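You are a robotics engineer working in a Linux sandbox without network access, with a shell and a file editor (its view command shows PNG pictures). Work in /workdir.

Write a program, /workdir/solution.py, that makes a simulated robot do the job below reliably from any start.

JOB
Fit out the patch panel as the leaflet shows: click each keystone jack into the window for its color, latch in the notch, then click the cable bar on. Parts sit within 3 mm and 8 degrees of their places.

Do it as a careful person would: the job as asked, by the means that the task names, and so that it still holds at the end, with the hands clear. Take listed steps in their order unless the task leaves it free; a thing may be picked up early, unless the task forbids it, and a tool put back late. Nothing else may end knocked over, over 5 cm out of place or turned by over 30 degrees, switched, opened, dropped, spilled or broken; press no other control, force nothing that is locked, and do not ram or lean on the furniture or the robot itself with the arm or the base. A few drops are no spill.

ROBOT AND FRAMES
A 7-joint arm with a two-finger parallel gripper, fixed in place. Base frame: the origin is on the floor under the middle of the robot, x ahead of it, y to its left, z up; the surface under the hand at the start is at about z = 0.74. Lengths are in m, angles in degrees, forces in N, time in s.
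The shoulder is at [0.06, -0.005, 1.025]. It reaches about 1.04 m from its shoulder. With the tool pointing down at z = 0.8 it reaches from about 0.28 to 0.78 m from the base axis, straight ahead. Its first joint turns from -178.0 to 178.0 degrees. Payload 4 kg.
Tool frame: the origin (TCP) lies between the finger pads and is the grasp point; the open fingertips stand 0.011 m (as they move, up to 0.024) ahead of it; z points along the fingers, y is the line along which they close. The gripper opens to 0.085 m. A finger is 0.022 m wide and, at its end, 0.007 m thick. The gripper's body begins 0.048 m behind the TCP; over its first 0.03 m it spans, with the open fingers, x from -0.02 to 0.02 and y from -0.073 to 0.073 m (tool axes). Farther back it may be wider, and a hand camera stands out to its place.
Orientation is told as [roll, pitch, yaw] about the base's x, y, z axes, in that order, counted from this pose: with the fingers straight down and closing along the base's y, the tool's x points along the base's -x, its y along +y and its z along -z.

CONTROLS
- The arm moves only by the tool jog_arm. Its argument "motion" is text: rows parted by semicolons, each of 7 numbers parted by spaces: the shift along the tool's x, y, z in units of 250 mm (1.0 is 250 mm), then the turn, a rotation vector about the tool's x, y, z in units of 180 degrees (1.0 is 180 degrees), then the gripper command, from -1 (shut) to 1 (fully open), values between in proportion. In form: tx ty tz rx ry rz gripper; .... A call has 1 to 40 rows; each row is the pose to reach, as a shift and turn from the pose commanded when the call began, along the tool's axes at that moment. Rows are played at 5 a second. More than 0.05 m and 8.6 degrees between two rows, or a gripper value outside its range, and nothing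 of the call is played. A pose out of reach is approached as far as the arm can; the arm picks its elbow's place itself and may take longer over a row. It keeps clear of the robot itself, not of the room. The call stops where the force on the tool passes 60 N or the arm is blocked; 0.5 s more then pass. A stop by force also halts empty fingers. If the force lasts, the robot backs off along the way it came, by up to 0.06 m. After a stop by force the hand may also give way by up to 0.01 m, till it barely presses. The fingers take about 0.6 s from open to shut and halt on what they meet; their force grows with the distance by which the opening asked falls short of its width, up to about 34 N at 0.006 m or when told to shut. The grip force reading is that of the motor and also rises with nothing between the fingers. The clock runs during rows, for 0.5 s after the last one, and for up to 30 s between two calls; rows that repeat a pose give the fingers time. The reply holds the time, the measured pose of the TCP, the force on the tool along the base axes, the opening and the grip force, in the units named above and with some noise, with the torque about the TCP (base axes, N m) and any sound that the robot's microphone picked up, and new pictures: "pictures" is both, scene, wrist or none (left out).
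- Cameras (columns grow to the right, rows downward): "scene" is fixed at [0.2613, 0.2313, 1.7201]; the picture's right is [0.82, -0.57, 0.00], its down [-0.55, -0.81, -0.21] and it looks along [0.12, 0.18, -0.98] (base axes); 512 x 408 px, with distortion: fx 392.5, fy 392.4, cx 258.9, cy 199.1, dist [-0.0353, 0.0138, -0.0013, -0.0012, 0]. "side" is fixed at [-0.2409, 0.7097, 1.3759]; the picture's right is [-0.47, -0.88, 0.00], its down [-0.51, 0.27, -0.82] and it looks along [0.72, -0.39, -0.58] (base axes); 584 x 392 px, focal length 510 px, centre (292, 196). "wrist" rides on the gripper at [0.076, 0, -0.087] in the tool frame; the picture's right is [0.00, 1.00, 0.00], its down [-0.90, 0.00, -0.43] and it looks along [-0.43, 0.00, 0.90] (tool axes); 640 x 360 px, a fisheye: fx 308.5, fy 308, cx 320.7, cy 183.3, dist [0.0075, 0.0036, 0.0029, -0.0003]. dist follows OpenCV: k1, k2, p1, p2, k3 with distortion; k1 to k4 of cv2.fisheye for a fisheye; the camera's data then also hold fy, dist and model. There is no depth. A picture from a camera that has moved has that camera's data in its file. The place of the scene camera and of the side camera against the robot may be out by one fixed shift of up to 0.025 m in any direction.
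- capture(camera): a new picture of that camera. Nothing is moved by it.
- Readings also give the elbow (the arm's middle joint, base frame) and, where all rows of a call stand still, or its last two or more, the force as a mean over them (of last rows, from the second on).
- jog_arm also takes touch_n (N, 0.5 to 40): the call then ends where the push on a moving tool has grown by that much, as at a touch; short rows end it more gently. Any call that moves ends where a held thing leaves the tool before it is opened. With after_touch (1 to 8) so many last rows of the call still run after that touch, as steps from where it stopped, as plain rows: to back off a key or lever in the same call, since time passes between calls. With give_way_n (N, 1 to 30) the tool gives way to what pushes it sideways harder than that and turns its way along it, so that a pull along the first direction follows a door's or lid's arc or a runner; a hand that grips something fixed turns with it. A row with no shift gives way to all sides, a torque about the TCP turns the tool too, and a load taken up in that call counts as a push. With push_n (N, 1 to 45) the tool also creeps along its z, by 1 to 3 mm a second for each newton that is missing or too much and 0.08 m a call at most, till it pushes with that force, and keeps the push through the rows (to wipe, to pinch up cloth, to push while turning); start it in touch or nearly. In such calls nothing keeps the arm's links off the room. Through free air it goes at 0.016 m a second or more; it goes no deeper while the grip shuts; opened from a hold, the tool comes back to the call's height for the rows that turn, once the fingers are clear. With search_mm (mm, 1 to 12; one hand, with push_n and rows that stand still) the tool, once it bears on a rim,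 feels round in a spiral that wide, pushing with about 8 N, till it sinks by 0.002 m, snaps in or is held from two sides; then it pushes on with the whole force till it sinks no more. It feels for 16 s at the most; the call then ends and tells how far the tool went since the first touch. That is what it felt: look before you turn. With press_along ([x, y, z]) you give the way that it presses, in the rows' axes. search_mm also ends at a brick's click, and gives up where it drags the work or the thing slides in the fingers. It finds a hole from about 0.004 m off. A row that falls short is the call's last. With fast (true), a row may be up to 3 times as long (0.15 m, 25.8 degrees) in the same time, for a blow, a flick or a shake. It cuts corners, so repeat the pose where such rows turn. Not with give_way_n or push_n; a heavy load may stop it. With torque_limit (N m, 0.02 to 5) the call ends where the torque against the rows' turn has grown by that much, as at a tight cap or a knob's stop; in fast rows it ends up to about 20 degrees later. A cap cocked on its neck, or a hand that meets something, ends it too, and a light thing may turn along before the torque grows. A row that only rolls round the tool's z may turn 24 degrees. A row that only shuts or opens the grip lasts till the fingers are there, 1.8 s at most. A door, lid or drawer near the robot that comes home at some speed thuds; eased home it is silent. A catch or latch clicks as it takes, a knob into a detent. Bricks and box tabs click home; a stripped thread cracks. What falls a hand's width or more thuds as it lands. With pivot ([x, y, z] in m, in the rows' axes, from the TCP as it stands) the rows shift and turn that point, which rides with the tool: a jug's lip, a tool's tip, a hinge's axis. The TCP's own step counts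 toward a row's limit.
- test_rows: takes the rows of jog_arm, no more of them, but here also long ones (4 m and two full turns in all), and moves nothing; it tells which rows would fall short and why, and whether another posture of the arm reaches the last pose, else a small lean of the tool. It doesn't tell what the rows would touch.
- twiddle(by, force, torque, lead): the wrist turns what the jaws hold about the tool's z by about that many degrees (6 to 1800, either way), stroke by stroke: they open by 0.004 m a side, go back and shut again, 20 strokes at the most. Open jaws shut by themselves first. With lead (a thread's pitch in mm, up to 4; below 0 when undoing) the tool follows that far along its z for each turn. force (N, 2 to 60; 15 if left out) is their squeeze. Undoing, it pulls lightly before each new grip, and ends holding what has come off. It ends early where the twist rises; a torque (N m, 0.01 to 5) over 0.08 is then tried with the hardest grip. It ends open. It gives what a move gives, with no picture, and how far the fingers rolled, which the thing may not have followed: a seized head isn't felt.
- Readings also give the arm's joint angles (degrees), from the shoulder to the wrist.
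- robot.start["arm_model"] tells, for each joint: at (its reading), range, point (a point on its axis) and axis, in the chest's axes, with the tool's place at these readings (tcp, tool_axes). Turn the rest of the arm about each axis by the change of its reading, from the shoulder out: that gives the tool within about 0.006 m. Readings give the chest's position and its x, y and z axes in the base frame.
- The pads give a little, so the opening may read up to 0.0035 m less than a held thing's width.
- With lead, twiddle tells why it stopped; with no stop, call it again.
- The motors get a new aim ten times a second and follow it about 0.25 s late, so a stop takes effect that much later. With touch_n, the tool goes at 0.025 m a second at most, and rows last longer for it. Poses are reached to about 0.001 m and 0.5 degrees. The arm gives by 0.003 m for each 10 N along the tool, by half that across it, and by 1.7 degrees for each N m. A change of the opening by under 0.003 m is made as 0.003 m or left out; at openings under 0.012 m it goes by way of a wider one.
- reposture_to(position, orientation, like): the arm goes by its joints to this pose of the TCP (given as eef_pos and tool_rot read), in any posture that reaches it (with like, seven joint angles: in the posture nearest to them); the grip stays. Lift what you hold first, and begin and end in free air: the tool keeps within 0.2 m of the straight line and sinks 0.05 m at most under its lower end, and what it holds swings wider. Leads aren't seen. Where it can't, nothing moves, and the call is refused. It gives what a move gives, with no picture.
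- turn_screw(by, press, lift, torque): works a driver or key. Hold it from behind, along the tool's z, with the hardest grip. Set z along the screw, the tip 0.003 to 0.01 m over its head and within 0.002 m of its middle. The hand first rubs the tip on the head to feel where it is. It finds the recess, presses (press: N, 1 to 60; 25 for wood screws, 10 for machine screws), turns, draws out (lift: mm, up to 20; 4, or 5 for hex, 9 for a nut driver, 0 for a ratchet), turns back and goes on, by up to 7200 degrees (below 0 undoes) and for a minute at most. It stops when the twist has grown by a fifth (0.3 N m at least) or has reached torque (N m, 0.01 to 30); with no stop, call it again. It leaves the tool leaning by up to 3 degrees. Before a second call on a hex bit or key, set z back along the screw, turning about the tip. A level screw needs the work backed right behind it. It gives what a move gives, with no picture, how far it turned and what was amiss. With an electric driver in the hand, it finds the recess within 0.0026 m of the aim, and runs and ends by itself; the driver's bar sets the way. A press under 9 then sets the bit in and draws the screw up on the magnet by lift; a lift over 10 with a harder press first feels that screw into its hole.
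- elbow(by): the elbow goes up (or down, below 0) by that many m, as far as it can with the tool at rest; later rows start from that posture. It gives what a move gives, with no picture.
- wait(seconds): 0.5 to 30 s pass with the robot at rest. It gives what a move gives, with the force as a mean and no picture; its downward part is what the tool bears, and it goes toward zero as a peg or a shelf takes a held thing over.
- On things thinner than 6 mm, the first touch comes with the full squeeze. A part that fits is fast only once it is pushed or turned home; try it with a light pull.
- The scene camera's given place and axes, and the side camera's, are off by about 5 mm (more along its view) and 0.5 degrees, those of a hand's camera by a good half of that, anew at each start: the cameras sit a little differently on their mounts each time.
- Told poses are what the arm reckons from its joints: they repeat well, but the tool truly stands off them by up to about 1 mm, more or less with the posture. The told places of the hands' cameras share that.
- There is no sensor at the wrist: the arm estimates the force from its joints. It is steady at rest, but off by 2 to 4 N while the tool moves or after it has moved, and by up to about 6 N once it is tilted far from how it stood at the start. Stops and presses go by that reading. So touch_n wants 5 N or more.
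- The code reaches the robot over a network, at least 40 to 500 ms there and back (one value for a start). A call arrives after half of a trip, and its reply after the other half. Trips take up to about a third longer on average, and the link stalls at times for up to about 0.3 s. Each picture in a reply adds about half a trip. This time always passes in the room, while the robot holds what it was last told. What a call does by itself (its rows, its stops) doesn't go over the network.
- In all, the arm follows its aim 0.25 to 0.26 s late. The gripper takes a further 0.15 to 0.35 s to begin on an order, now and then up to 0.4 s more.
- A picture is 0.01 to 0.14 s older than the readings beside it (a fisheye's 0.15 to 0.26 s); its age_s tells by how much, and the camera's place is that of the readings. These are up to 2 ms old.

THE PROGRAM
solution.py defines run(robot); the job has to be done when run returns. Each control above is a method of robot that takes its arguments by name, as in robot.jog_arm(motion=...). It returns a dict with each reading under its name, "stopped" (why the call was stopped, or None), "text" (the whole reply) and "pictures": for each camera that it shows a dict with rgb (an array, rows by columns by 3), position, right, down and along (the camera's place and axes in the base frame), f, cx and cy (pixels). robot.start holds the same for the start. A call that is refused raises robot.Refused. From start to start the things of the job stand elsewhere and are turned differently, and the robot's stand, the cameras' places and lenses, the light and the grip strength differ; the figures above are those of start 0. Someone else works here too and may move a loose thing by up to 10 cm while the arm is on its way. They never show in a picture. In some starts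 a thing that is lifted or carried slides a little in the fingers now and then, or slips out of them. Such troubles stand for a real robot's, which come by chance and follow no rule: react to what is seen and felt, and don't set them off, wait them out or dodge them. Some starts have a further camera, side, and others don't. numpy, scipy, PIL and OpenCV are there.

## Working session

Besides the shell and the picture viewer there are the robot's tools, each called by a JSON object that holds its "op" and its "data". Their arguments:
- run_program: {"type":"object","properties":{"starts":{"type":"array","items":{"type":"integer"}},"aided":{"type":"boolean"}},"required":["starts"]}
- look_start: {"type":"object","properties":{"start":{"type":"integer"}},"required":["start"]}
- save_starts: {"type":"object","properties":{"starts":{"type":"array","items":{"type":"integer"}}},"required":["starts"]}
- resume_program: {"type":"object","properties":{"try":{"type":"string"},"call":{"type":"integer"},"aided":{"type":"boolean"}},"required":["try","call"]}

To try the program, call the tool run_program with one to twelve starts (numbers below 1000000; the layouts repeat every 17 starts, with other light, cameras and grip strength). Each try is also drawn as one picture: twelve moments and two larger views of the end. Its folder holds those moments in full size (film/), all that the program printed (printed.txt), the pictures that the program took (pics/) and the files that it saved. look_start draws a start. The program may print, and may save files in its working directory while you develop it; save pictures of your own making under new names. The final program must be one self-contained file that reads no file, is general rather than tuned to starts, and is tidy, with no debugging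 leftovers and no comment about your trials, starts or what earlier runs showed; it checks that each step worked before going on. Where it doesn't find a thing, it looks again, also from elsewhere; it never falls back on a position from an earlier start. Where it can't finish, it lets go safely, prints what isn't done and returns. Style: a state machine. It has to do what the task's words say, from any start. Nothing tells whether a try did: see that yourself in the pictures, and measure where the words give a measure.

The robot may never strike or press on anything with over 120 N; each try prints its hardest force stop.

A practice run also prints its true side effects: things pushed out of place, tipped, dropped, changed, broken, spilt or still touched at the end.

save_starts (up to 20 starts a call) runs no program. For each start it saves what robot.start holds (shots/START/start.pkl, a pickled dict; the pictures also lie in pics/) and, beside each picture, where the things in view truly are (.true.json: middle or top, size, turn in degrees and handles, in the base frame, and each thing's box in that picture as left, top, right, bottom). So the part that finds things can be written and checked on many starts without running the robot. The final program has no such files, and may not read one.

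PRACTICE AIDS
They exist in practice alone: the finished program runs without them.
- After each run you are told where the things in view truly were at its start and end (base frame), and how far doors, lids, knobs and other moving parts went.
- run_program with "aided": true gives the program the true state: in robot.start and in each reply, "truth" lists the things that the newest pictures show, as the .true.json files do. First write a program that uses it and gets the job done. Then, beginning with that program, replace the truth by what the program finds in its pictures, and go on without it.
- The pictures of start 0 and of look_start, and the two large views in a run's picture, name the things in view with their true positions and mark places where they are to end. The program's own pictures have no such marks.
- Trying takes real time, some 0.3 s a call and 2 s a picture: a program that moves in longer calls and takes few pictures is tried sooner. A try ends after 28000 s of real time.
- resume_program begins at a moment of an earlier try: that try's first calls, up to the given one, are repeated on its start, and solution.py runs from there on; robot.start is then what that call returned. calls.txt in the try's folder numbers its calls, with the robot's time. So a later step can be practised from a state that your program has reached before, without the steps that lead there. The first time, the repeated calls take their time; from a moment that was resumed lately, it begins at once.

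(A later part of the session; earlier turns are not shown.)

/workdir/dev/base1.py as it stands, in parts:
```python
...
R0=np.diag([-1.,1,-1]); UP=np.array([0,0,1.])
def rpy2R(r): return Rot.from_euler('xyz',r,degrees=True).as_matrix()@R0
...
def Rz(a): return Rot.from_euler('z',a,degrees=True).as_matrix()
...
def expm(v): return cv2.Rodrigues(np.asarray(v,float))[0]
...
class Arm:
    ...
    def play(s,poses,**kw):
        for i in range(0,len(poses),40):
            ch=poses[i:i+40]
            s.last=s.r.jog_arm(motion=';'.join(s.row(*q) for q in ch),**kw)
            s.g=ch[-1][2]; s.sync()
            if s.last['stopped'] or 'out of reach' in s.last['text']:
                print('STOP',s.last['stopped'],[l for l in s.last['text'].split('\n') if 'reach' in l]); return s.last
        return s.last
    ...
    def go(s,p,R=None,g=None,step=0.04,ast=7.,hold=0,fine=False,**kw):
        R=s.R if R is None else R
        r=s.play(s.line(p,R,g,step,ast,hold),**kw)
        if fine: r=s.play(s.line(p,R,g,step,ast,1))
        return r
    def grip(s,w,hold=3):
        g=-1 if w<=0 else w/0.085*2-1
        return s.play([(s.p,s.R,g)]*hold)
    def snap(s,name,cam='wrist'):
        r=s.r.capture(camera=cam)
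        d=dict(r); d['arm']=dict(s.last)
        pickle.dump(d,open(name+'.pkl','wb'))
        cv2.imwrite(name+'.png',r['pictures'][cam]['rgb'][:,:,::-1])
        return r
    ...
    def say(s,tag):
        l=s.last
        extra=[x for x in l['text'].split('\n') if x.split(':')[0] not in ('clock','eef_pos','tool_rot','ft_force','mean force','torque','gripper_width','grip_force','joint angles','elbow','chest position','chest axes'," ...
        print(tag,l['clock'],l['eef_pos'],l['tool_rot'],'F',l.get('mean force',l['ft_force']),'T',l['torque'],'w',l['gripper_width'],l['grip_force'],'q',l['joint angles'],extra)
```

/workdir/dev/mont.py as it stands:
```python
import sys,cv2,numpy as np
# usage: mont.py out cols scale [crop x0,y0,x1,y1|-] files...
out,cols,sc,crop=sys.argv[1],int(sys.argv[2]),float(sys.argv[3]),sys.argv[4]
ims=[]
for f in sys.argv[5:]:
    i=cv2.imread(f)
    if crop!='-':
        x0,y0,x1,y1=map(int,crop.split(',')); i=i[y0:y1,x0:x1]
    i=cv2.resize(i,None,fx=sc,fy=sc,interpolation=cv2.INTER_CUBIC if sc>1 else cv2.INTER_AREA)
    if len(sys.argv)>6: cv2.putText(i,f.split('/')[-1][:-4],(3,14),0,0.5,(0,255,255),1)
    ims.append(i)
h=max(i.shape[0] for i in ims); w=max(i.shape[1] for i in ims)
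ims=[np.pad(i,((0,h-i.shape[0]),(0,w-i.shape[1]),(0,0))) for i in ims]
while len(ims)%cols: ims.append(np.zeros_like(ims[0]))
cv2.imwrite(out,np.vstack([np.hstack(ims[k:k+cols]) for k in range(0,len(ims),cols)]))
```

View /tmp/a.png

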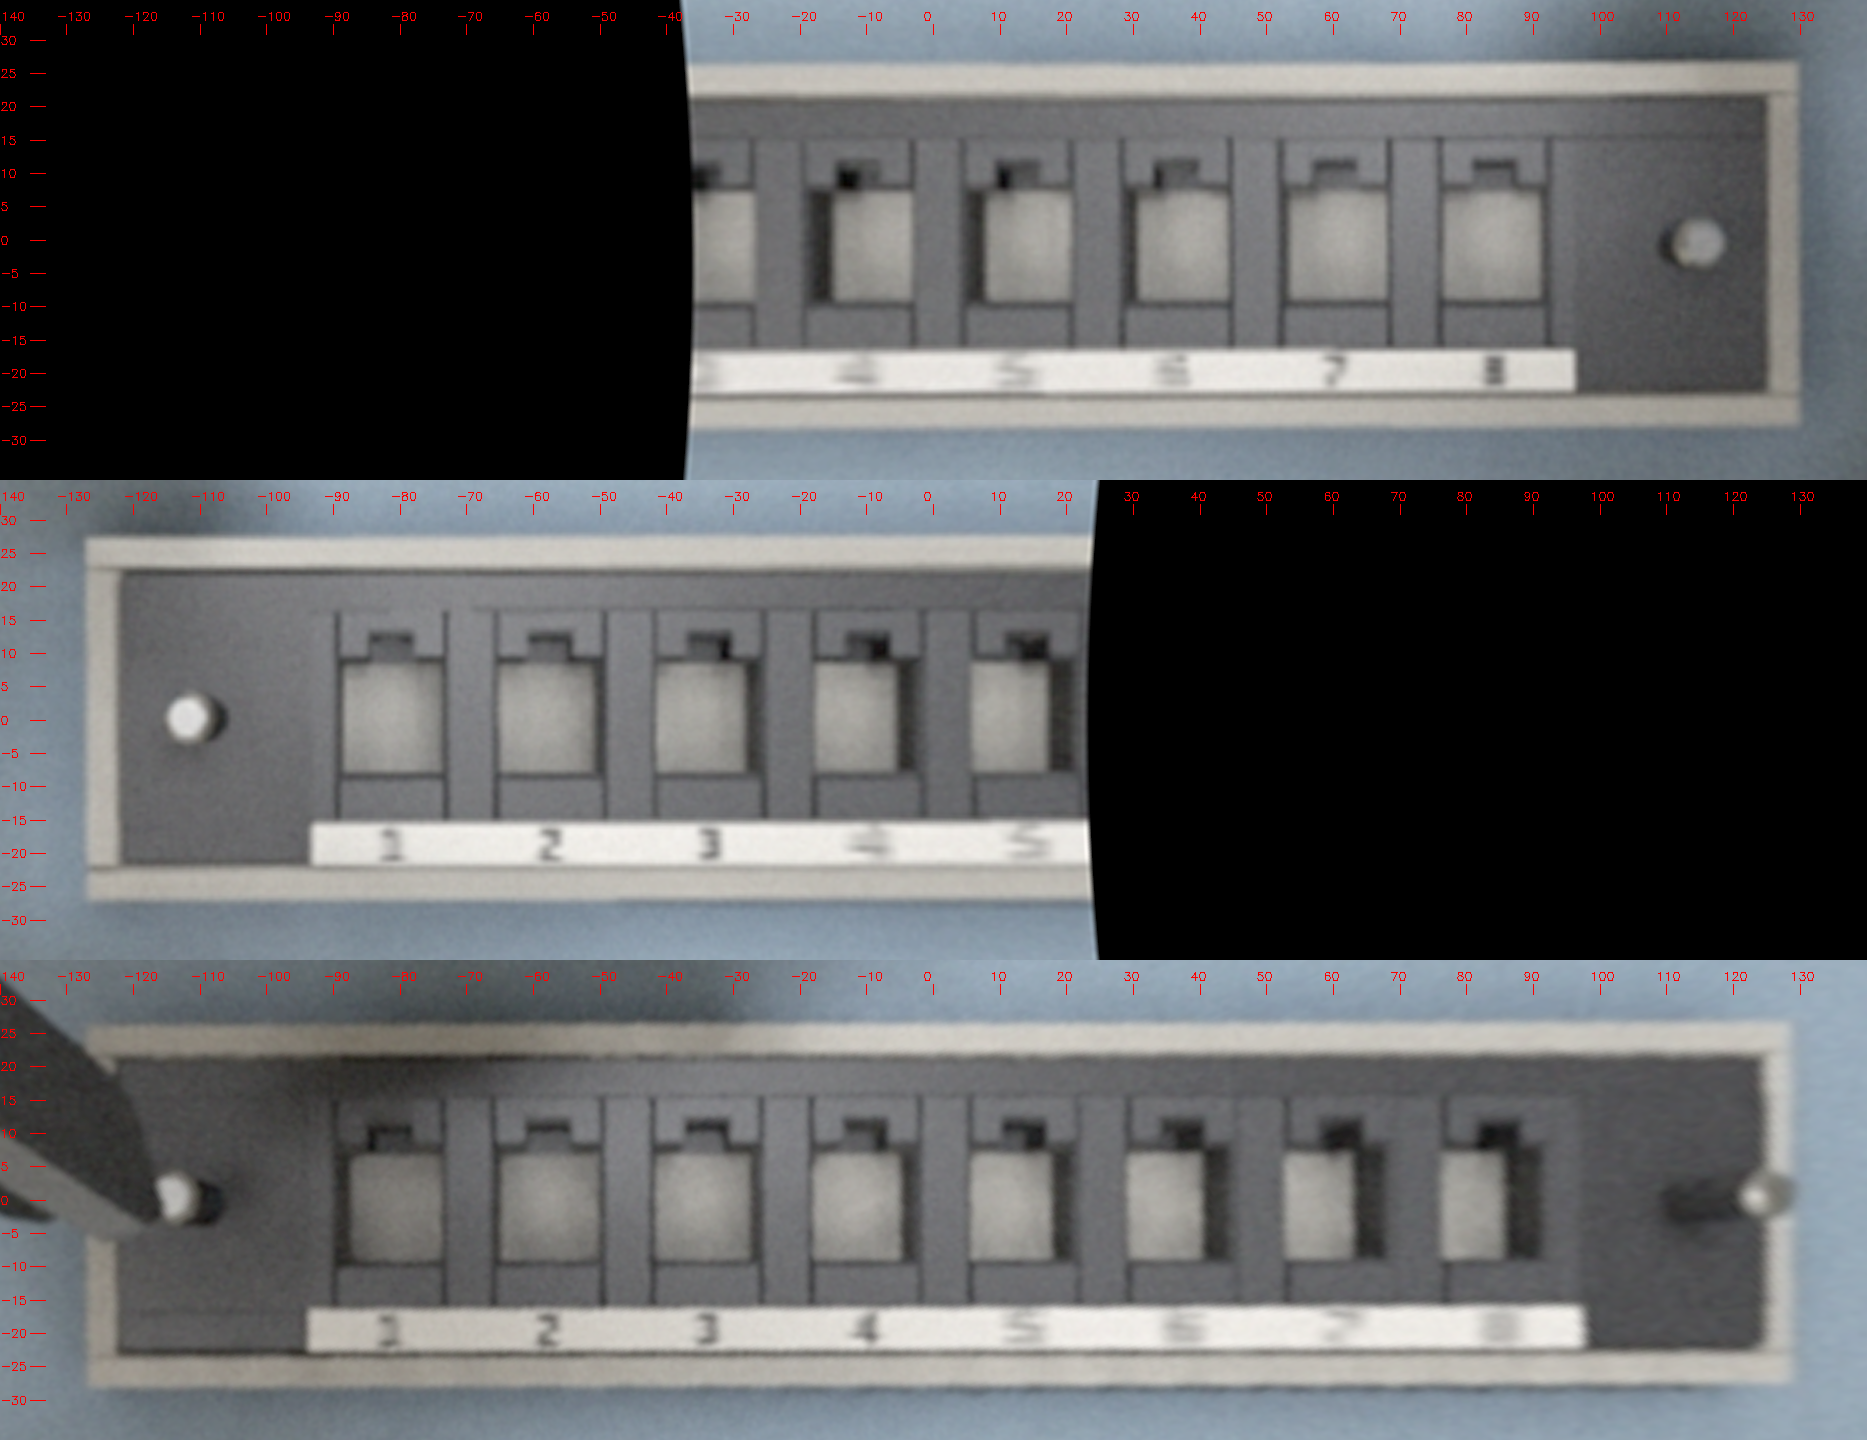

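```bash
cd /workdir; cat > dev/vis0.py <<'EOF'
exec(open('/workdir/dev/base1.py').read())
from scipy.optimize import least_squares
class V:
    def __init__(s,f):
        d=pickle.load(open(f,'rb')); c=s.c=d['pictures']['wrist']; s.d=d
        U,_,Vt=np.linalg.svd(np.array([c['right'],c['down'],c['along']]).T); s.R=U@Vt; s.t=np.array(c['position'])
        s.im=c['rgb'].astype('f'); s.g=s.im.mean(2)
    def proj(s,X,dl=np.zeros(6)):
        R=s.R@expm(dl[3:6]); t=s.t+s.R@dl[:3]; c=s.c
        x=(X-t)@R
        r=np.hypot(x[...,0],x[...,1]);th=np.arctan2(r,x[...,2]);k=c['dist'];t2=th*th
        d=th*(1+t2*(k[0]+t2*(k[1]+t2*(k[2]+t2*k[3]))))/np.maximum(r,1e-12)
        return np.stack([c['f']*x[...,0]*d+c['cx'],c['fy']*x[...,1]*d+c['cy']],-1)
    def cam(s,dl): return s.t+s.R@dl[:3]
def samp(im,uv): return cv2.remap(im,uv[...,0].astype('f'),uv[...,1].astype('f'),cv2.INTER_CUBIC,borderMode=cv2.BORDER_REPLICATE)
def search(g,uv,n,L,minG=6):
    s=np.arange(-L-1,L+1.01,.25)
    pr=samp(g,uv[:,None]+n[:,None]*s[None,:,None])
    gr=pr[:,6:]-pr[:,:-6]; ss=s[3:-3]
    k=np.clip(gr.argmax(1),2,len(ss)-3); i=np.arange(len(k))
    a,b,c=gr[i,k-2],gr[i,k],gr[i,k+2]
    off=ss[k]+.5*np.clip(.5*(a-c)/np.minimum(a-2*b+c,-1e-6),-1,1)
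    return off,(b>minG)&(k>2)&(k<len(ss)-3)
EOF
cat > /tmp/t.py <<'EOF'
exec(open('dev/vis0.py').read())
vs=[V('runs/004_start0/p%02d.pkl'%k) for k in range(12)]
def model(g):
    hx,hy,lx,ly,lz=g; pts=[];out=[];tan=[]
    def seg(a,b,o,n):
        a=np.array(a);b=np.array(b)
        for t in np.linspace(0,1,n): pts.append(a+(b-a)*t);out.append(o);tan.append((b-a)/np.linalg.norm(b-a))
    seg([-.12,hy,0],[.12,hy,0],[0,1,0],60)
    for s in(-1,1):
        seg([s*.099,-hy,0],[s*.122,-hy,0],[0,-1,0],12)
        seg([s*hx,-.019,0],[s*hx,.019,0],[s,0,0],25)
        seg([s*lx,-.0205,lz],[s*lx,-.0175,lz],[-s,0,0],5)
    seg([-.093,ly,lz],[.093,ly,lz],[0,-1,0],50)
    return np.array(pts),np.array(out,float),np.array(tan)
x=np.r_[.396,.438,.757,np.radians(-45),np.zeros(6),.1253,.0223,.096,-.016,0.0]
def world(x):
    p,o,t=model(x[10:15]);R=expm([0,0,x[3]]); return p@R.T+x[:3],o@R.T,t@R.T
for L in (7,5,3,2,2):
    obs=[]
    X,O,Tn=world(x)
    for v in vs:
        uv=v.proj(X,x[4:10]);tt=v.proj(X+Tn*1e-3,x[4:10])-uv;n=np.stack([-tt[:,1],tt[:,0]],1);n/=np.linalg.norm(n,axis=1)[:,None]
        n*=np.sign(((v.proj(X+O*1e-3,x[4:10])-uv)*n).sum(1))[:,None]
        off,ok=search(v.g,uv,n,L,12)
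        ok&=(uv[:,0]>30)&(uv[:,0]<610)&(uv[:,1]>6)&(uv[:,1]<350)&~((uv[:,1]>220)&(abs(uv[:,0]-320)>90))
        obs.append((ok,n,uv+n*off[:,None]))
    def res(x,sp=False):
        X=world(x)[0]
        r=[((v.proj(X,x[4:10])-tg)*n).sum(1)[ok] for v,(ok,n,tg) in zip(vs,obs)]
        return r if sp else np.concatenate(r)
    x=least_squares(res,x,loss='soft_l1',f_scale=.4,x_scale=1e-3).x
    print(np.round(x[:3]*1e3,2),np.degrees(x[3]).round(2),np.round(x[4:7]*1e3,2),np.degrees(x[7:10]).round(2),np.round(x[10:]*1e3,2),np.median(abs(res(x))))
print([(len(r),round(np.median(abs(r)),2)) for r in res(x,True)])
v=vs[0];Rt=rpy2R(v.d['arm']['tool_rot']);print('cam in tool',Rt.T@(v.cam(x[4:10])-v.d['arm']['eef_pos']),Rt.T@v.R@expm(x[7:10]))
np.save('/tmp/dl0.npy',x[4:10])
# per-view translation residuals
X=world(x)[0]
for v,(ok,n,tg) in zip(vs,obs):
    f=lambda d:((v.proj(X+d,x[4:10])-tg)*n).sum(1)[ok]
    d=least_squares(f,np.zeros(3),loss='soft_l1',f_scale=.4,x_scale=1e-3).x
    print(np.round(d*1e3,2),round(np.median(abs(f(d))),2))
ims=[cv2.imread(f'shots/{i}/pics/000_wrist.png')[215:275,175:240] for i in range(16)]
cv2.imwrite('/tmp/a.png',cv2.resize(np.vstack([np.hstack(ims[:8]),np.hstack(ims[8:])]),None,fx=3,fy=3))
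EOF
python3 /tmp/t.py
```

```text
[396.89 436.96 757.33] -45.03 [ 1.12  0.89 -2.69] [-0.1  -0.18  0.14] [125.85  22.95  96.01 -15.73   1.83] 0.2539696797248127
[396.9  436.97 757.35] -45.03 [ 1.17  0.88 -2.68] [-0.11 -0.19  0.13] [125.84  22.96  96.01 -15.75   1.82] 0.2690937320454463
[396.9  436.97 757.35] -45.03 [ 1.15  0.87 -2.67] [-0.11 -0.19  0.13] [125.84  22.95  96.   -15.75   1.81] 0.2605381309634242
[396.9  436.97 757.35] -45.03 [ 1.14  0.88 -2.68] [-0.11 -0.18  0.14] [125.84  22.95  96.   -15.74   1.81] 0.2600563658482136
[396.9  436.97 757.35] -45.03 [ 1.14  0.88 -2.68] [-0.11 -0.18  0.14] [125.84  22.95  96.01 -15.75   1.81] 0.25814368508619323
[(145, np.float64(0.42)), (113, np.float64(0.13)), (134, np.float64(0.21)), (193, np.float64(0.34)), (190, np.float64(0.17)), (190, np.float64(0.21)), (145, np.float64(0.22)), (105, np.float64(0.4)), (191, np.float64(0.32)), (107, np.float64(0.33)), (172, np.float64(0.23)), (165, np.float64(0.3))]
cam in tool [ 0.0746969   0.00066351 -0.08964279] [[-0.00247747 -0.9019918  -0.43174604]
 [ 0.99999456 -0.00129445 -0.00303392]
 [ 0.00217769 -0.43175121  0.9019901 ]]
[ 0.61 -0.96 -0.67] 0.23
[-0.   -0.03  0.11] 0.11
[ 0.03 -0.   -0.  ] 0.22
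[ 0.2   0.08 -0.18] 0.16
[ 0.03 -0.06  0.14] 0.16
[0.45 0.23 0.51] 0.17
[-0.33  0.18 -0.42] 0.17
[-0.19 -0.17 -0.25] 0.18
[0.1  0.15 0.13] 0.22
[ 0.02 -0.15 -0.24] 0.14
[-0.08  0.23  0.25] 0.15
[-0.3   0.4   0.05] 0.19
```

View /tmp/a.png

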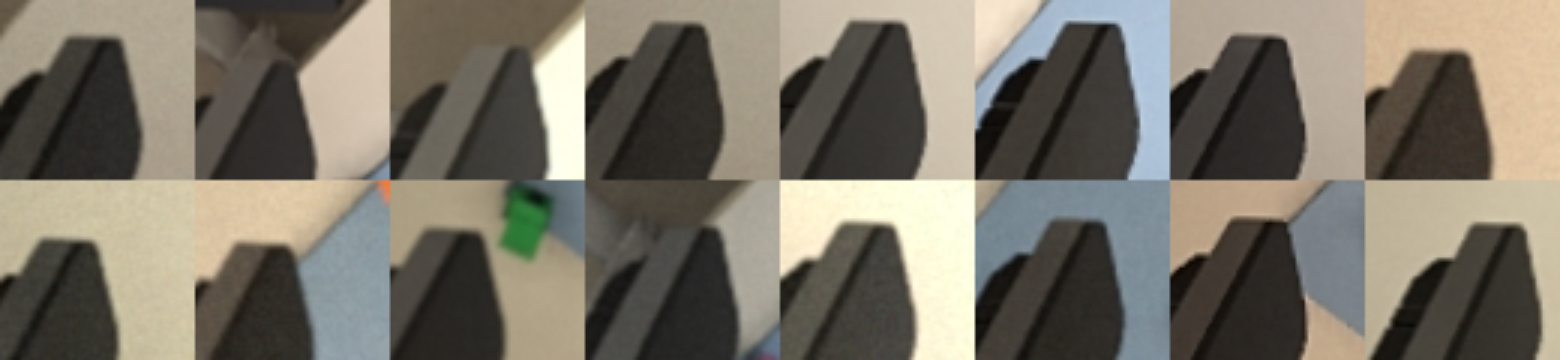

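```bash
cd /workdir; cat >> dev/vis0.py <<'EOF'
def rays(v,dl):
    c=v.c;u,w=np.meshgrid(np.arange(640),np.arange(360));x=(u-c['cx'])/c['f'];y=(w-c['cy'])/c['fy'];rd=np.hypot(x,y)+1e-9;th=rd.copy();k=c['dist']
    for _ in range(8):
        t2=th*th;th=rd/(1+t2*(k[0]+t2*(k[1]+t2*(k[2]+t2*k[3]))))
    d=np.stack([x/rd*np.sin(th),y/rd*np.sin(th),np.cos(th)],-1)
    return d@(v.R@expm(dl[3:6])).T
def miss(o,d,boxes):
    best=None
    for lo,hi in boxes:
        c=(np.array(lo)+hi)/2-o;h=(np.array(hi)-lo)/2;m=None
        for j,k in((0,1),(1,2),(2,0)):
            g=(abs(d[...,j]*c[k]-d[...,k]*c[j])-abs(d[...,j])*h[k]-abs(d[...,k])*h[j])/np.hypot(d[...,j],d[...,k])
            m=g if m is None else np.maximum(m,g)
        best=m if best is None else np.minimum(best,m)
    return best
EOF
cat > /tmp/t.py <<'EOF'
exec(open('dev/vis0.py').read())
dl=np.load('/tmp/dl0.npy')
vs=[V('runs/005_start0/b%02d.pkl'%k) for k in range(10)]
g0=np.array([7.3,8,8,8.5,-9.5,23,29,4,3,11.4,.5,15.5])
names='nx ny nz bx by0 bz L tx lx ly lz0 lz1'.split()
def boxes(g):
    nx,ny,nz,bx,by0,bz,L,tx,lx,ly,lz0,lz1=g
    return np.array([[[-nx,-ny,0],[nx,ny,nz+1]],[[-bx,by0,nz],[bx,ny,bz]],[[tx,by0,nz],[bx,ny,L]],[[-bx,by0,nz],[-tx,ny,L]],[[-lx,0,lz0],[lx,ly,lz1]]])*1e-3
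ez=-np.array([np.cos(np.radians(96)),np.sin(np.radians(96)),0]);ey=-np.array([np.cos(np.radians(186)),np.sin(np.radians(186)),0])*-1
R=np.array([np.cross(ey,ez),ey,ez]).T;t=np.array([.3395,.3175,.7565])-R@[0,.001,.0145]
data=[]
for v in vs:
    uv=v.proj(np.array([.339,.318,.756]),dl).astype(int);sl=np.s_[max(0,uv[1]-75):uv[1]+75,uv[0]-75:uv[0]+75]
    im=v.im[sl];a=np.clip((np.log((im[...,2]+8)/(im[...,0]+8))-.35)/.4,0,1)
    data.append([v.cam(dl),rays(v,dl)[sl],a,im,np.linalg.norm(v.cam(dl)-[.339,.318,.756])/308])
def sd(x,k,sel=np.s_[:]):
    o,d,a,im,px=data[k];Rr=R@expm(x[3:6]*.05);tt=t+(x[:3]+x[18+3*k:21+3*k])*1e-3
    return miss((o-tt)@Rr,d[sel]@Rr,boxes(x[6:18]))/px
x=np.r_[np.zeros(6),g0,np.zeros(30)]
for it,s in enumerate((3,1.5,.6,.6,.6,.6)):
    sels=[abs(sd(x,k))<3*s+.5 for k in range(10)]
    if it>=3:
        for k in range(10):
            D=sd(x,k);im=data[k][3]
            def loc(m): 
                m=m.astype('f');return cv2.GaussianBlur(im*m[...,None],(0,0),2)/(cv2.GaussianBlur(m,(0,0),2)[...,None]+1e-6)
            F=loc((D<-1.5)&(D>-4));B=loc((D>1.5)&(D<4))
            data[k][2]=np.clip(((im-B)*(F-B)).sum(2)/(((F-B)**2).sum(2)+1),0,1)
    f=lambda x:np.concatenate([1/(1+np.exp(np.clip(sd(x,k,sels[k])/s,-20,20)))-data[k][2][sels[k]] for k in range(10)]+[x[18:]*1.,(x[6:18]-g0)*(30 if it<2 else .1)])
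    x=least_squares(f,x,loss='soft_l1',f_scale=.3,max_nfev=10).x
    print(dict(zip(names,x[6:18].round(2).tolist())))
Rr=R@expm(x[3:6]*.05);print(t+x[:3]*1e-3,Rr.round(3),x[18:].reshape(-1,3).round(2))
out=[]
for k in range(8):
    im=cv2.resize(data[k][3],None,fx=3,fy=3).astype('u1');D=cv2.resize(sd(x,k),None,fx=3,fy=3);im[abs(D)<.17]=(255,255,0);out.append(im[:390])
cv2.imwrite('/tmp/a.png',np.vstack([np.hstack(out[:4]),np.hstack(out[4:])])[:,:,::-1])
EOF
python3 /tmp/t.py
```

```text
{'nx': 7.15, 'ny': 8.51, 'nz': 8.33, 'bx': 8.29, 'by0': -10.01, 'bz': 23.0, 'L': 29.96, 'tx': 4.0, 'lx': 3.01, 'ly': 12.36, 'lz0': 0.0, 'lz1': 15.5}
{'nx': 7.3, 'ny': 8.13, 'nz': 8.0, 'bx': 7.88, 'by0': -9.76, 'bz': 23.0, 'L': 29.05, 'tx': 4.0, 'lx': 3.01, 'ly': 11.87, 'lz0': 0.01, 'lz1': 14.98}
{'nx': 7.43, 'ny': 8.05, 'nz': 8.08, 'bx': 7.74, 'by0': -9.71, 'bz': 23.0, 'L': 28.75, 'tx': 3.89, 'lx': 3.3, 'ly': 11.64, 'lz0': -0.03, 'lz1': 14.41}
{'nx': 7.33, 'ny': 7.92, 'nz': 8.06, 'bx': 8.1, 'by0': -9.35, 'bz': 23.0, 'L': 28.29, 'tx': 3.11, 'lx': 3.26, 'ly': 11.49, 'lz0': 0.04, 'lz1': 14.16}
{'nx': 7.36, 'ny': 7.94, 'nz': 8.05, 'bx': 8.23, 'by0': -9.31, 'bz': 23.0, 'L': 28.34, 'tx': 2.94, 'lx': 3.14, 'ly': 11.54, 'lz0': 0.04, 'lz1': 14.11}
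{'nx': 7.38, 'ny': 7.94, 'nz': 8.05, 'bx': 8.26, 'by0': -9.3, 'bz': 23.0, 'L': 28.36, 'tx': 2.93, 'lx': 3.13, 'ly': 11.55, 'lz0': 0.04, 'lz1': 14.11}
[0.34074098 0.33075243 0.7571759 ] [[ 0.    -1.     0.011]
 [-0.    -0.011 -1.   ]
 [ 1.     0.    -0.   ]] [[-0.35  0.09 -0.03]
 [-0.23 -0.08 -0.46]
 [-0.23 -0.42  0.59]
 [ 0.15 -0.37 -0.15]
 [ 0.13 -0.22 -0.17]
 [ 0.13  0.19  1.21]
 [ 0.22 -0.18 -0.05]
 [ 0.16  0.22 -0.01]
 [ 0.15  0.41 -0.37]
 [-0.38  0.32  1.23]]
```

View /tmp/a.png

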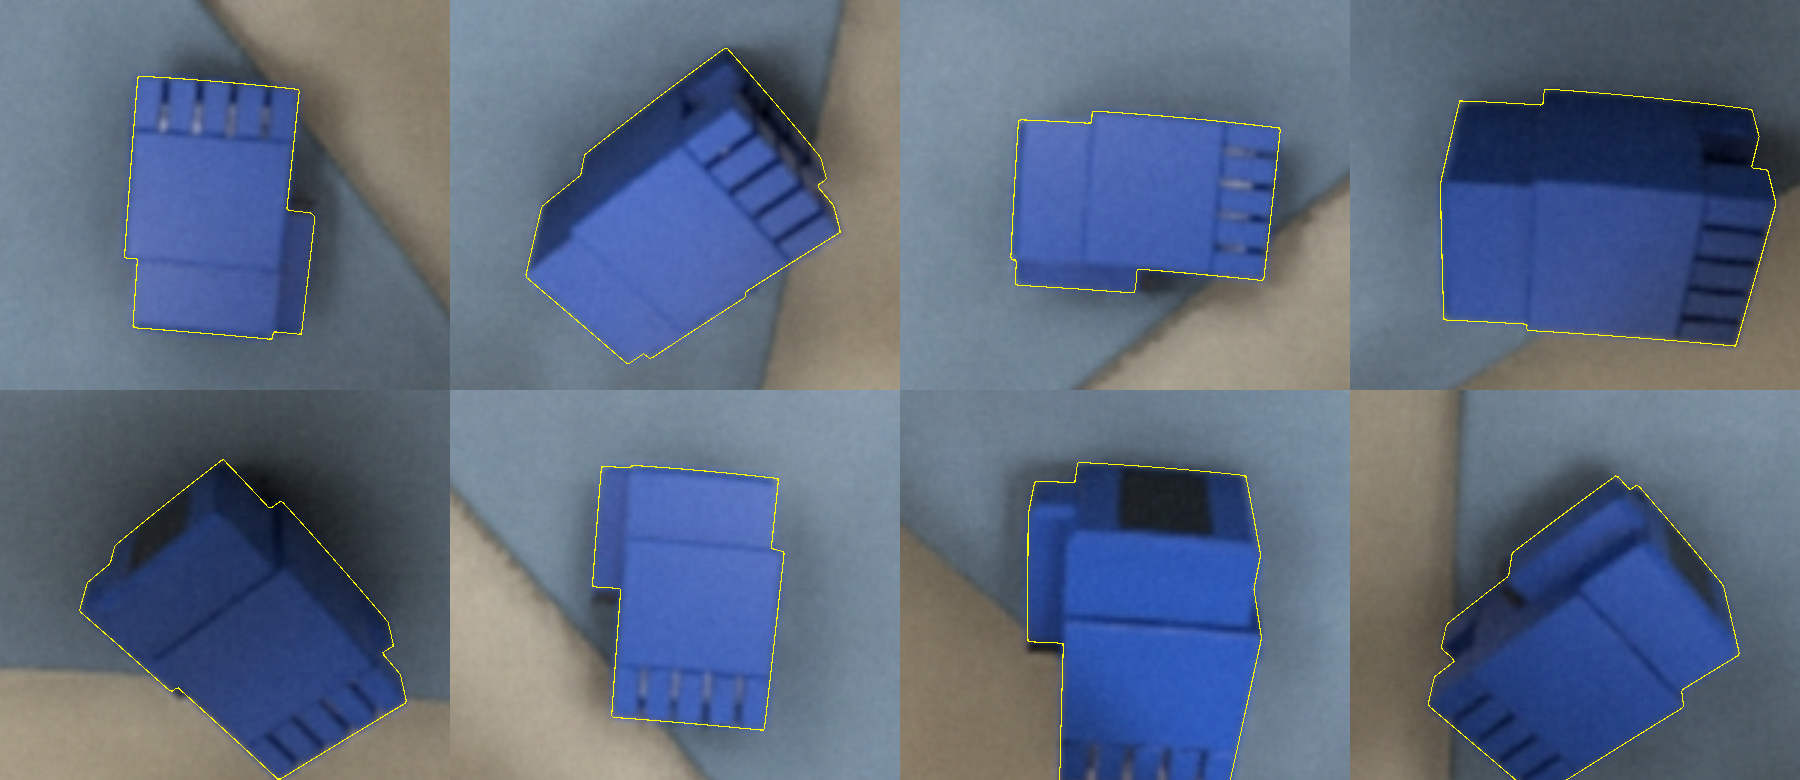

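```bash
cd /workdir; cat dev/base1.py > solution.py; cat >> solution.py <<'EOF'
def frame(z,y):
    z=z/np.linalg.norm(z); return np.array([np.cross(y,z),y,z]).T
def run(robot):
    a=Arm(robot)
    P=np.array([0.3969,0.43697,0.759]); Rp=Rz(-45.03)
    S=P+Rp@[0.0,-0.07,0]; S[2]=0.748
    a.go(S+[0,0,.06],Rp@R0,g=-1); a.go(S+[0,0,.03],fine=True)
    a.go(S+[0,0,.020],step=0.001,touch_n=5); a.say('touch')
    a.play([(a.p,a.R,-1)]*3); a.say('rest')
    a.go(S+[0,0,.08],g=.03/.085*2-1)
    t=np.array([0.34074,0.33075,0.75718]); Rj=Rz(.6)@np.array([[0,-1,0],[0,0,-1],[1,0,0.]])
    z=-np.array([1,0,1])/2**.5
    G=frame(z,np.array([0,-1.,0])); tip=np.array([.001,-.0007,.0205]); gp=tip-z*.024
    R=Rj@G; p=t+Rj@gp
    print(R[:,0])
    a.go(p-R[:,2]*.03+[0,0,.03],R); a.go(p-R[:,2]*.02,fine=True); a.say('pre'); a.go(p,R,step=.005,hold=1); a.say('at'); a.snap('at')
    a.grip(0); a.say('grip'); a.go(a.p+[0,0,.06],step=.02); a.say('lift'); a.snap('lift')
    R=Rp@G; p=S+Rp@gp
    a.go(p+[0,0,.04],R); a.go(p+[0,0,.004],R,step=.01,fine=True); a.say('over'); a.snap('over')
    a.go(p-[0,0,.003],R,step=.001,touch_n=5); a.say('set'); print(p)
    a.grip(.032); a.say('open'); a.snap('open')
    a.go(a.p-a.R[:,2]*.03+[0,0,.01],step=.01)
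    G=frame(np.array([0,0,-1.]),np.array([0,1.,0])); gp=np.array([0,-.0007,.018+.024])
    a.go(S+Rp@gp+[0,0,.03],Rp@G,fine=True); a.snap('above'); a.snap('side','side')
    print([x for x in a.r.capture(camera='scene')['truth'] if 'blue' in x['name']])
EOF
```

```text
(no output)
```

{"op": "run_program", "data": {"starts": [0], "aided": true}}

```text
start 0: the program ran to its end; ended at 45 s after 27 calls; force stops 0; side effects: none; picture: runs/006_start0/film.png
truly, at the start (base frame, m): blue keystone middle [0.339, 0.318, 0.756], turned 96.0 degrees; orange keystone middle [0.201, 0.457, 0.756], turned 12.0 degrees; green keystone middle [0.643, 0.299, 0.756], turned 167.0 degrees; white keystone middle [0.249, 0.427, 0.756], turned 34.0 degrees; red keystone middle [0.308, 0.713, 0.751], turned 16.0 degrees; yellow keystone middle [0.606, 0.347, 0.756], turned 144.0 degrees; purple keystone middle [0.445, 0.58, 0.751], turned 65.0 degrees; pink keystone middle [0.558, 0.27, 0.756], turned 65.0 degrees; cable bar middle [0.566, 0.483, 0.752], turned -9.0 degrees; panel kit board middle [0.385, 0.428, 0.748], turned -45.0 degrees; patch panel middle [0.396, 0.438, 0.759], turned -45.0 degrees
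truly, at the end (base frame, m): blue keystone middle [0.349, 0.389, 0.762], turned -45.0 degrees; orange keystone middle [0.201, 0.457, 0.756], turned 12.0 degrees; green keystone middle [0.643, 0.299, 0.756], turned 167.0 degrees; white keystone middle [0.249, 0.427, 0.756], turned 34.0 degrees; red keystone middle [0.308, 0.713, 0.751], turned 16.0 degrees; yellow keystone middle [0.606, 0.347, 0.756], turned 144.0 degrees; purple keystone middle [0.445, 0.58, 0.751], turned 65.0 degrees; pink keystone middle [0.558, 0.27, 0.756], turned 65.0 degrees; cable bar middle [0.566, 0.483, 0.752], turned -9.0 degrees; panel kit board middle [0.385, 0.428, 0.748], turned -45.0 degrees; patch panel middle [0.396, 0.438, 0.759], turned -45.0 degrees; panel leaflet middle [0.69, 0.65, 0.873], turned -47.0 degrees
STOP stopped in row 10: the force on the tool changed by as much as was asked; the commanded pose now lies on the row's line, as far along as the tool got []
touch 7.0 [0.3472, 0.3874, 0.772] [-0.1, 0.1, -45.1] F [-0.1, -0.4, 1.2] T [0.01, 0.12, 0.15] w 0.0 27.3 q [45.9, 44.4, -11.5, 98.2, 12.7, 38.7, 70.8] ["stopped in row 10: the force on the tool changed by as much as was asked; the commanded pose now lies on the row's line, as far along as the tool got"]
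rest 8.3 [0.3473, 0.3876, 0.772] [-0.1, 0.1, -45.1] F [-0.01, -0.19, 0.88] T [0.0, 0.09, 0.16] w 0.0 27.4 q [45.9, 44.4, -11.5, 98.2, 12.7, 38.7, 70.8] []
[-0.00740467  0.70706801  0.70710678]
pre 15.0 [0.3423, 0.2784, 0.7895] [0.2, 44.9, -89.4] F [-0.8, -1.2, 0.3] T [0.05, -0.07, 0.1] w 0.0301 0.1 q [-24.9, 62.2, -53.2, 135.2, -2.5, -8.7, 87.9] []
at 16.9 [0.3416, 0.2934, 0.7748] [0.1, 44.9, -89.4] F [-0.1, -2.2, 2.3] T [0.02, 0.13, 0.18] w 0.0301 0.1 q [-21.3, 64.7, -51.7, 134.5, -2.4, -11.9, 87.7] []
grip 19.2 [0.3418, 0.2933, 0.775] [0.2, 44.9, -89.4] F [-0.22, -2.32, 2.3] T [-0.01, 0.1, 0.16] w 0.0175 33.5 q [-21.3, 64.7, -51.7, 134.5, -2.4, -11.9, 87.7] []
lift 20.6 [0.3421, 0.2939, 0.8354] [0.2, 44.9, -89.4] F [-1.7, -0.4, 0.0] T [0.29, -0.11, -0.02] w 0.0175 34.5 q [-24.6, 54.4, -58.2, 134.3, -5.7, -3.5, 82.7] []
over 29.3 [0.3597, 0.3742, 0.79] [-0.1, -44.9, 134.9] F [-0.1, -2.5, 1.9] T [0.05, -0.1, 0.07] w 0.0175 33.7 q [20.5, 53.9, -8.3, 94.5, -43.5, 57.4, -39.0] []
STOP stopped in row 6: the force on the tool changed by as much as was asked; the commanded pose now lies on the row's line, as far along as the tool got []
set 31.6 [0.3599, 0.3746, 0.7875] [-0.1, -45.0, 134.9] F [1.1, -1.8, 3.2] T [-0.1, -0.07, 0.18] w 0.0175 34.0 q [20.5, 54.3, -8.3, 94.4, -43.5, 57.2, -38.8] ["stopped in row 6: the force on the tool changed by as much as was asked; the commanded pose now lies on the row's line, as far along as the tool got"]
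[0.35958183 0.37428997 0.78547056]
open 33.3 [0.3599, 0.3746, 0.7875] [-0.1, -45.0, 134.9] F [1.16, -1.94, 2.84] T [-0.13, -0.07, 0.17] w 0.0315 0.1 q [20.5, 54.3, -8.3, 94.4, -43.5, 57.2, -38.8] []
[{'name': 'blue keystone', 'centre': [0.349, 0.389, 0.762], 'size': [0.017, 0.021, 0.029], 'yaw': -45.0, 'tilt': 0, 'foot_top_z': [0.748, 0.777]}]
```

```bash
cd /workdir; python3 dev/mont.py /tmp/a.png 3 2.5 200,130,440,330 runs/006_start0/{at,lift,over,open,above}.png;  cat dev/base1.py > solution.py; cat >> solution.py <<'EOF'
def frame(z,y):
    z=z/np.linalg.norm(z); return np.array([np.cross(y,z),y,z]).T
def run(robot):
    a=Arm(robot); a.g=.032/.085*2-1
    P=np.array([0.3969,0.43697,0.759]); Rp=Rz(-45.03)
    S=P+Rp@[0.001,-0.07,0]; S[2]=0.748
    G=frame(np.array([0,0,-1.]),np.array([0,-1.,0])); gp=np.array([0,-.0007,.018+.024])
    a.go(S+Rp@gp,Rp@G,step=.01,fine=True); a.say('at'); a.grip(0); a.say('grip')
    a.go(a.p+[0,0,.04],step=.02)
    W=P+Rp@[-.084,0,0]
    a.go(W+Rp@gp+[0,0,.02],Rp@G); a.go(W+Rp@gp+[0,0,.003],Rp@G,step=.005,fine=True); a.say('hover'); a.snap('hover')
    a.go(a.p+[0,0,-.013],step=.001,touch_n=6); a.say('touch'); a.snap('touch')
    for f in (10,20,30,40):
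        r=a.play([(a.p,a.R,-1)]*6,push_n=f); a.say('push%d'%f)
        if 'click' in r['text']: break
    a.snap('in')
    r=a.play([(a.p,a.R,-1)]*3); a.say('rest')
    a.go(a.p+[0,0,.008],step=.001); a.say('up')
    print([x for x in a.r.capture(camera='wrist')['truth'] if 'blue' in x['name']])
EOF
```

```text
(no output)
```

{"op": "resume_program", "data": {"try": "runs/006_start0", "call": 26, "aided": true}}

```text
start 0: the program ran to its end; ended at 74 s after 18 calls; force stops 0; side effects: pp blue is still touched; picture: runs/007_start0/film.png
truly, at the start (base frame, m): blue keystone middle [0.339, 0.318, 0.756], turned 96.0 degrees; orange keystone middle [0.201, 0.457, 0.756], turned 12.0 degrees; green keystone middle [0.643, 0.299, 0.756], turned 167.0 degrees; white keystone middle [0.249, 0.427, 0.756], turned 34.0 degrees; red keystone middle [0.308, 0.713, 0.751], turned 16.0 degrees; yellow keystone middle [0.606, 0.347, 0.756], turned 144.0 degrees; purple keystone middle [0.445, 0.58, 0.751], turned 65.0 degrees; pink keystone middle [0.558, 0.27, 0.756], turned 65.0 degrees; cable bar middle [0.566, 0.483, 0.752], turned -9.0 degrees; panel kit board middle [0.385, 0.428, 0.748], turned -45.0 degrees; patch panel middle [0.396, 0.438, 0.759], turned -45.0 degrees
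truly, at the end (base frame, m): blue keystone middle [0.338, 0.499, 0.773], turned -45.0 degrees; orange keystone middle [0.201, 0.457, 0.756], turned 14.0 degrees; green keystone middle [0.643, 0.299, 0.756], turned 165.0 degrees; white keystone middle [0.249, 0.427, 0.756], turned 35.0 degrees; red keystone middle [0.308, 0.713, 0.751], turned 16.0 degrees; yellow keystone middle [0.606, 0.347, 0.756], turned 142.0 degrees; purple keystone middle [0.445, 0.58, 0.751], turned 65.0 degrees; pink keystone middle [0.558, 0.27, 0.756], turned 65.0 degrees; cable bar middle [0.566, 0.483, 0.752], turned -9.0 degrees; patch panel middle [0.396, 0.439, 0.759], turned -45.0 degrees; panel kit board middle [0.385, 0.428, 0.748], turned -45.0 degrees; panel leaflet middle [0.69, 0.65, 0.873], turned -47.0 degrees
at 51.5 [0.3471, 0.3867, 0.7905] [0.1, 0.0, 135.0] F [1.7, -1.4, -0.1] T [0.14, 0.24, -0.03] w 0.0315 0.1 q [67.2, 42.6, 21.7, 98.9, -21.6, 42.7, -79.6] []
grip 53.2 [0.3471, 0.3866, 0.7905] [0.1, 0.0, 135.0] F [1.34, -1.37, -0.04] T [0.13, 0.18, 0.02] w 0.0175 34.1 q [67.2, 42.6, 21.7, 98.9, -21.6, 42.7, -79.6] []
hover 58.5 [0.3381, 0.4947, 0.8046] [0.1, 0.0, 134.9] F [-1.1, 0.7, -0.1] T [-0.1, -0.16, 0.06] w 0.0175 33.7 q [72.6, 49.9, 22.5, 78.6, -20.8, 55.6, -90.7] []
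STOP stopped in row 8: the force on the tool changed by as much as was asked; the commanded pose now lies on the row's line, as far along as the tool got []
touch 61.2 [0.338, 0.495, 0.8014] [0.1, 0.0, 134.9] F [-0.7, -0.1, 0.5] T [0.02, -0.11, 0.06] w 0.0175 33.9 q [72.6, 50.2, 22.4, 78.7, -20.9, 55.3, -90.6] ["stopped in row 8: the force on the tool changed by as much as was asked; the commanded pose now lies on the row's line, as far along as the tool got"]
push10 63.5 [0.3381, 0.4951, 0.8013] [0.0, 0.0, 134.8] F [-2.29, -2.9, 9.0] T [0.0, -0.11, 0.06] w 0.0175 33.8 q [72.6, 50.2, 22.4, 78.8, -20.9, 55.1, -90.7] []
push20 65.4 [0.3382, 0.4953, 0.8013] [-0.2, 0.0, 134.8] F [-4.21, -6.07, 18.79] T [-0.08, -0.14, 0.03] w 0.0175 33.6 q [72.6, 50.2, 22.4, 78.8, -20.9, 54.9, -90.7] []
push30 67.4 [0.3381, 0.4956, 0.8007] [-0.2, 0.0, 134.8] F [-6.34, -9.1, 28.39] T [-0.2, -0.16, -0.01] w 0.0175 34.2 q [72.6, 50.2, 22.4, 78.9, -20.9, 54.8, -90.7] []
push40 69.3 [0.3369, 0.497, 0.7985] [-0.5, -0.2, 134.8] F [-8.6, -11.66, 37.57] T [-0.06, -0.08, -0.07] w 0.0175 34.0 q [72.7, 50.3, 22.2, 79.2, -21.2, 54.1, -90.6] []
rest 71.0 [0.3369, 0.4972, 0.7985] [-0.5, -0.2, 134.8] F [-9.13, -11.81, 39.45] T [-0.07, -0.09, -0.07] w 0.0175 34.0 q [72.7, 50.3, 22.2, 79.2, -21.2, 54.0, -90.6] []
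up 73.5 [0.3371, 0.4974, 0.7986] [-0.4, -0.2, 134.9] F [-5.9, -7.1, 26.5] T [0.0, -0.09, -0.04] w 0.0175 34.1 q [72.6, 50.4, 22.2, 79.0, -21.1, 54.3, -90.6] []
[{'name': 'blue keystone', 'centre': [0.338, 0.499, 0.773], 'size': [0.017, 0.021, 0.029], 'yaw': -45.0, 'tilt': 5, 'foot_top_z': [0.758, 0.788]}]
```

View /tmp/a.png

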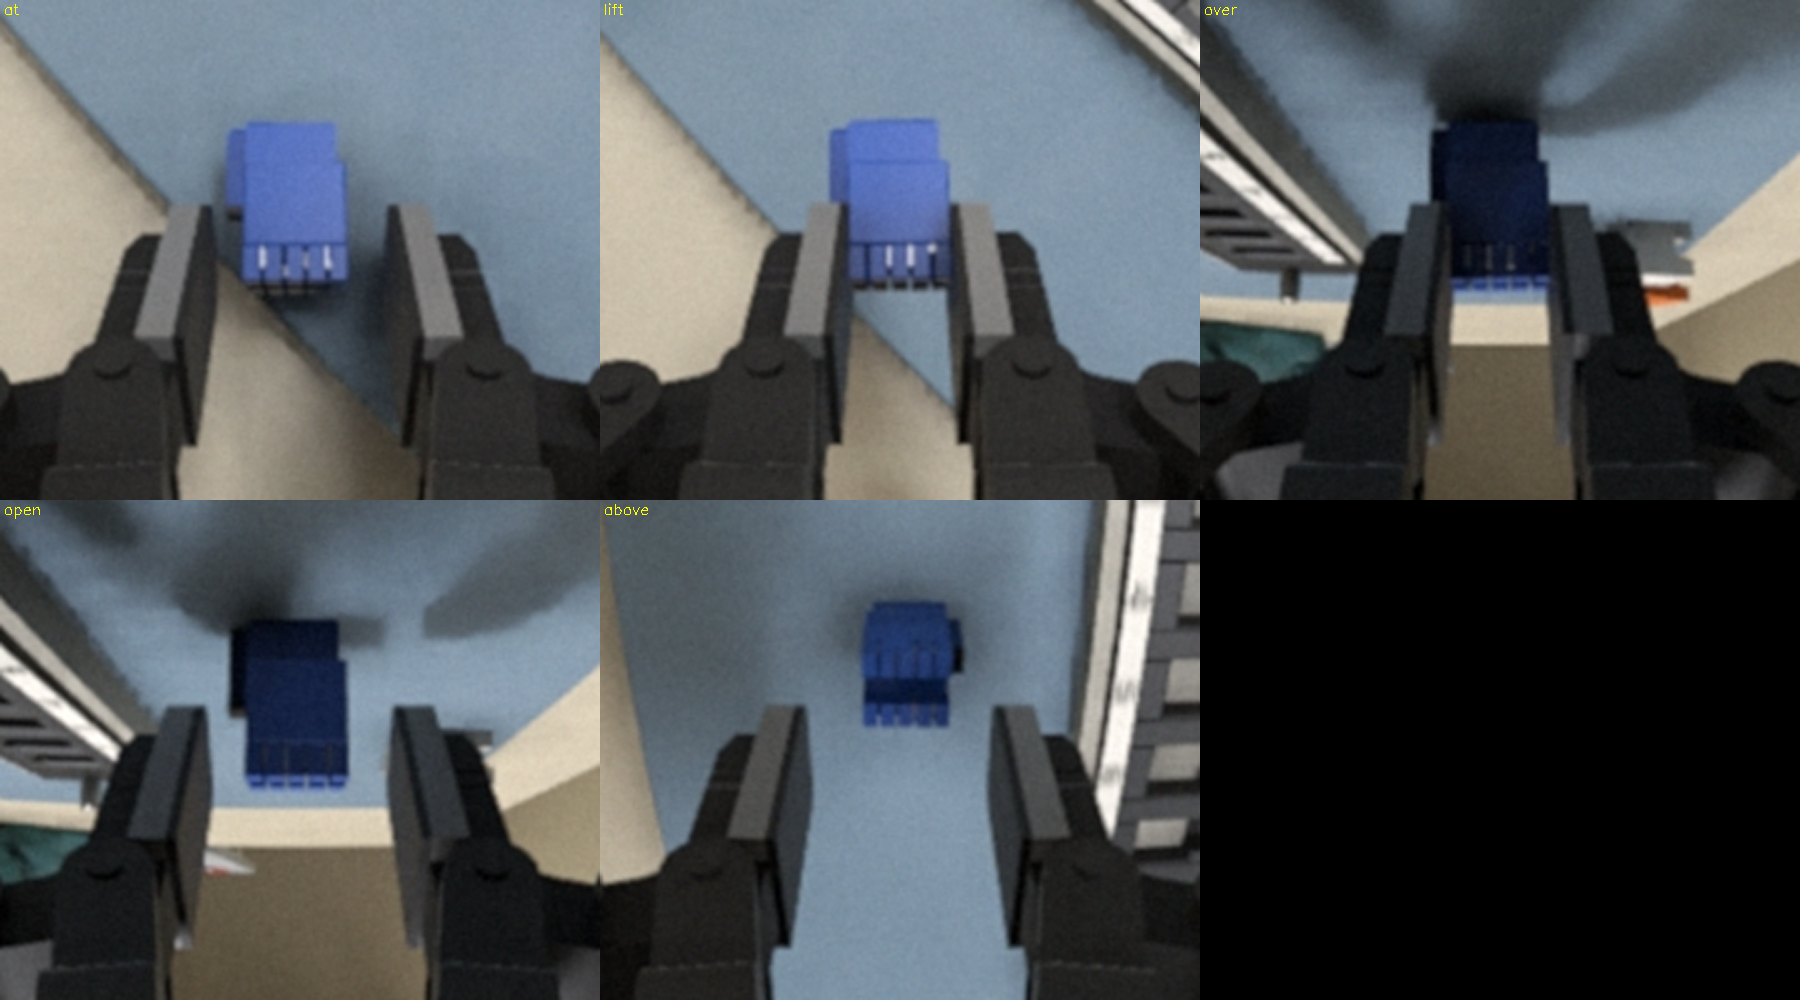

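```bash
cd /workdir; cat > /tmp/t.py <<'EOF'
exec(open('dev/vis0.py').read())
dl=np.load('/tmp/dl0.npy')
P=np.array([0.3969,0.43697,0.759]); Rp=Rz(-45.03)
J=np.array([[[-7.35,-8,0],[7.35,8,9]],[[-8.3,-9.35,8],[8.3,8,23]],[[3,-9.35,8],[8.3,8,28.4]],[[-8.3,-9.35,8],[-3,8,28.4]],[[-3.1,0,0],[3.1,11.55,14.1]]])*1e-3
out=[]
for n in('hover','touch'):
    v=V(f'runs/007_start0/{n}.pkl');S=7;x0,y0=250,130
    im=cv2.resize((255*(v.im[y0:y0+150,x0:x0+130]/255)**.6).astype('u1'),None,fx=S,fy=S,interpolation=cv2.INTER_CUBIC)
    for w in(-.084,-.06,-.036):
        c=np.array([[w+a*.0078,b*.0085,0] for a,b in((1,1),(1,-1),(-1,-1),(-1,1))])@Rp.T+P
        cv2.polylines(im,[((v.proj(c,dl)-[x0,y0]+.5)*S).astype('i')],True,(255,0,0))
    a=v.d['arm'];Rt=rpy2R(a['tool_rot']);Rj=Rt@np.diag([1,-1,-1]);t=np.array(a['eef_pos'])-Rj@[0,-.0007,.0425]
    D=cv2.resize(miss((v.cam(dl)-t)@Rj,rays(v,dl)[y0:y0+150,x0:x0+130]@Rj,J),None,fx=S,fy=S);im[abs(D)<3e-5]=(255,255,0)
    out.append(im)
cv2.imwrite('/tmp/a.png',np.hstack(out)[:,:,::-1])
EOF
python3 /tmp/t.py
```

```text
(no output)
```

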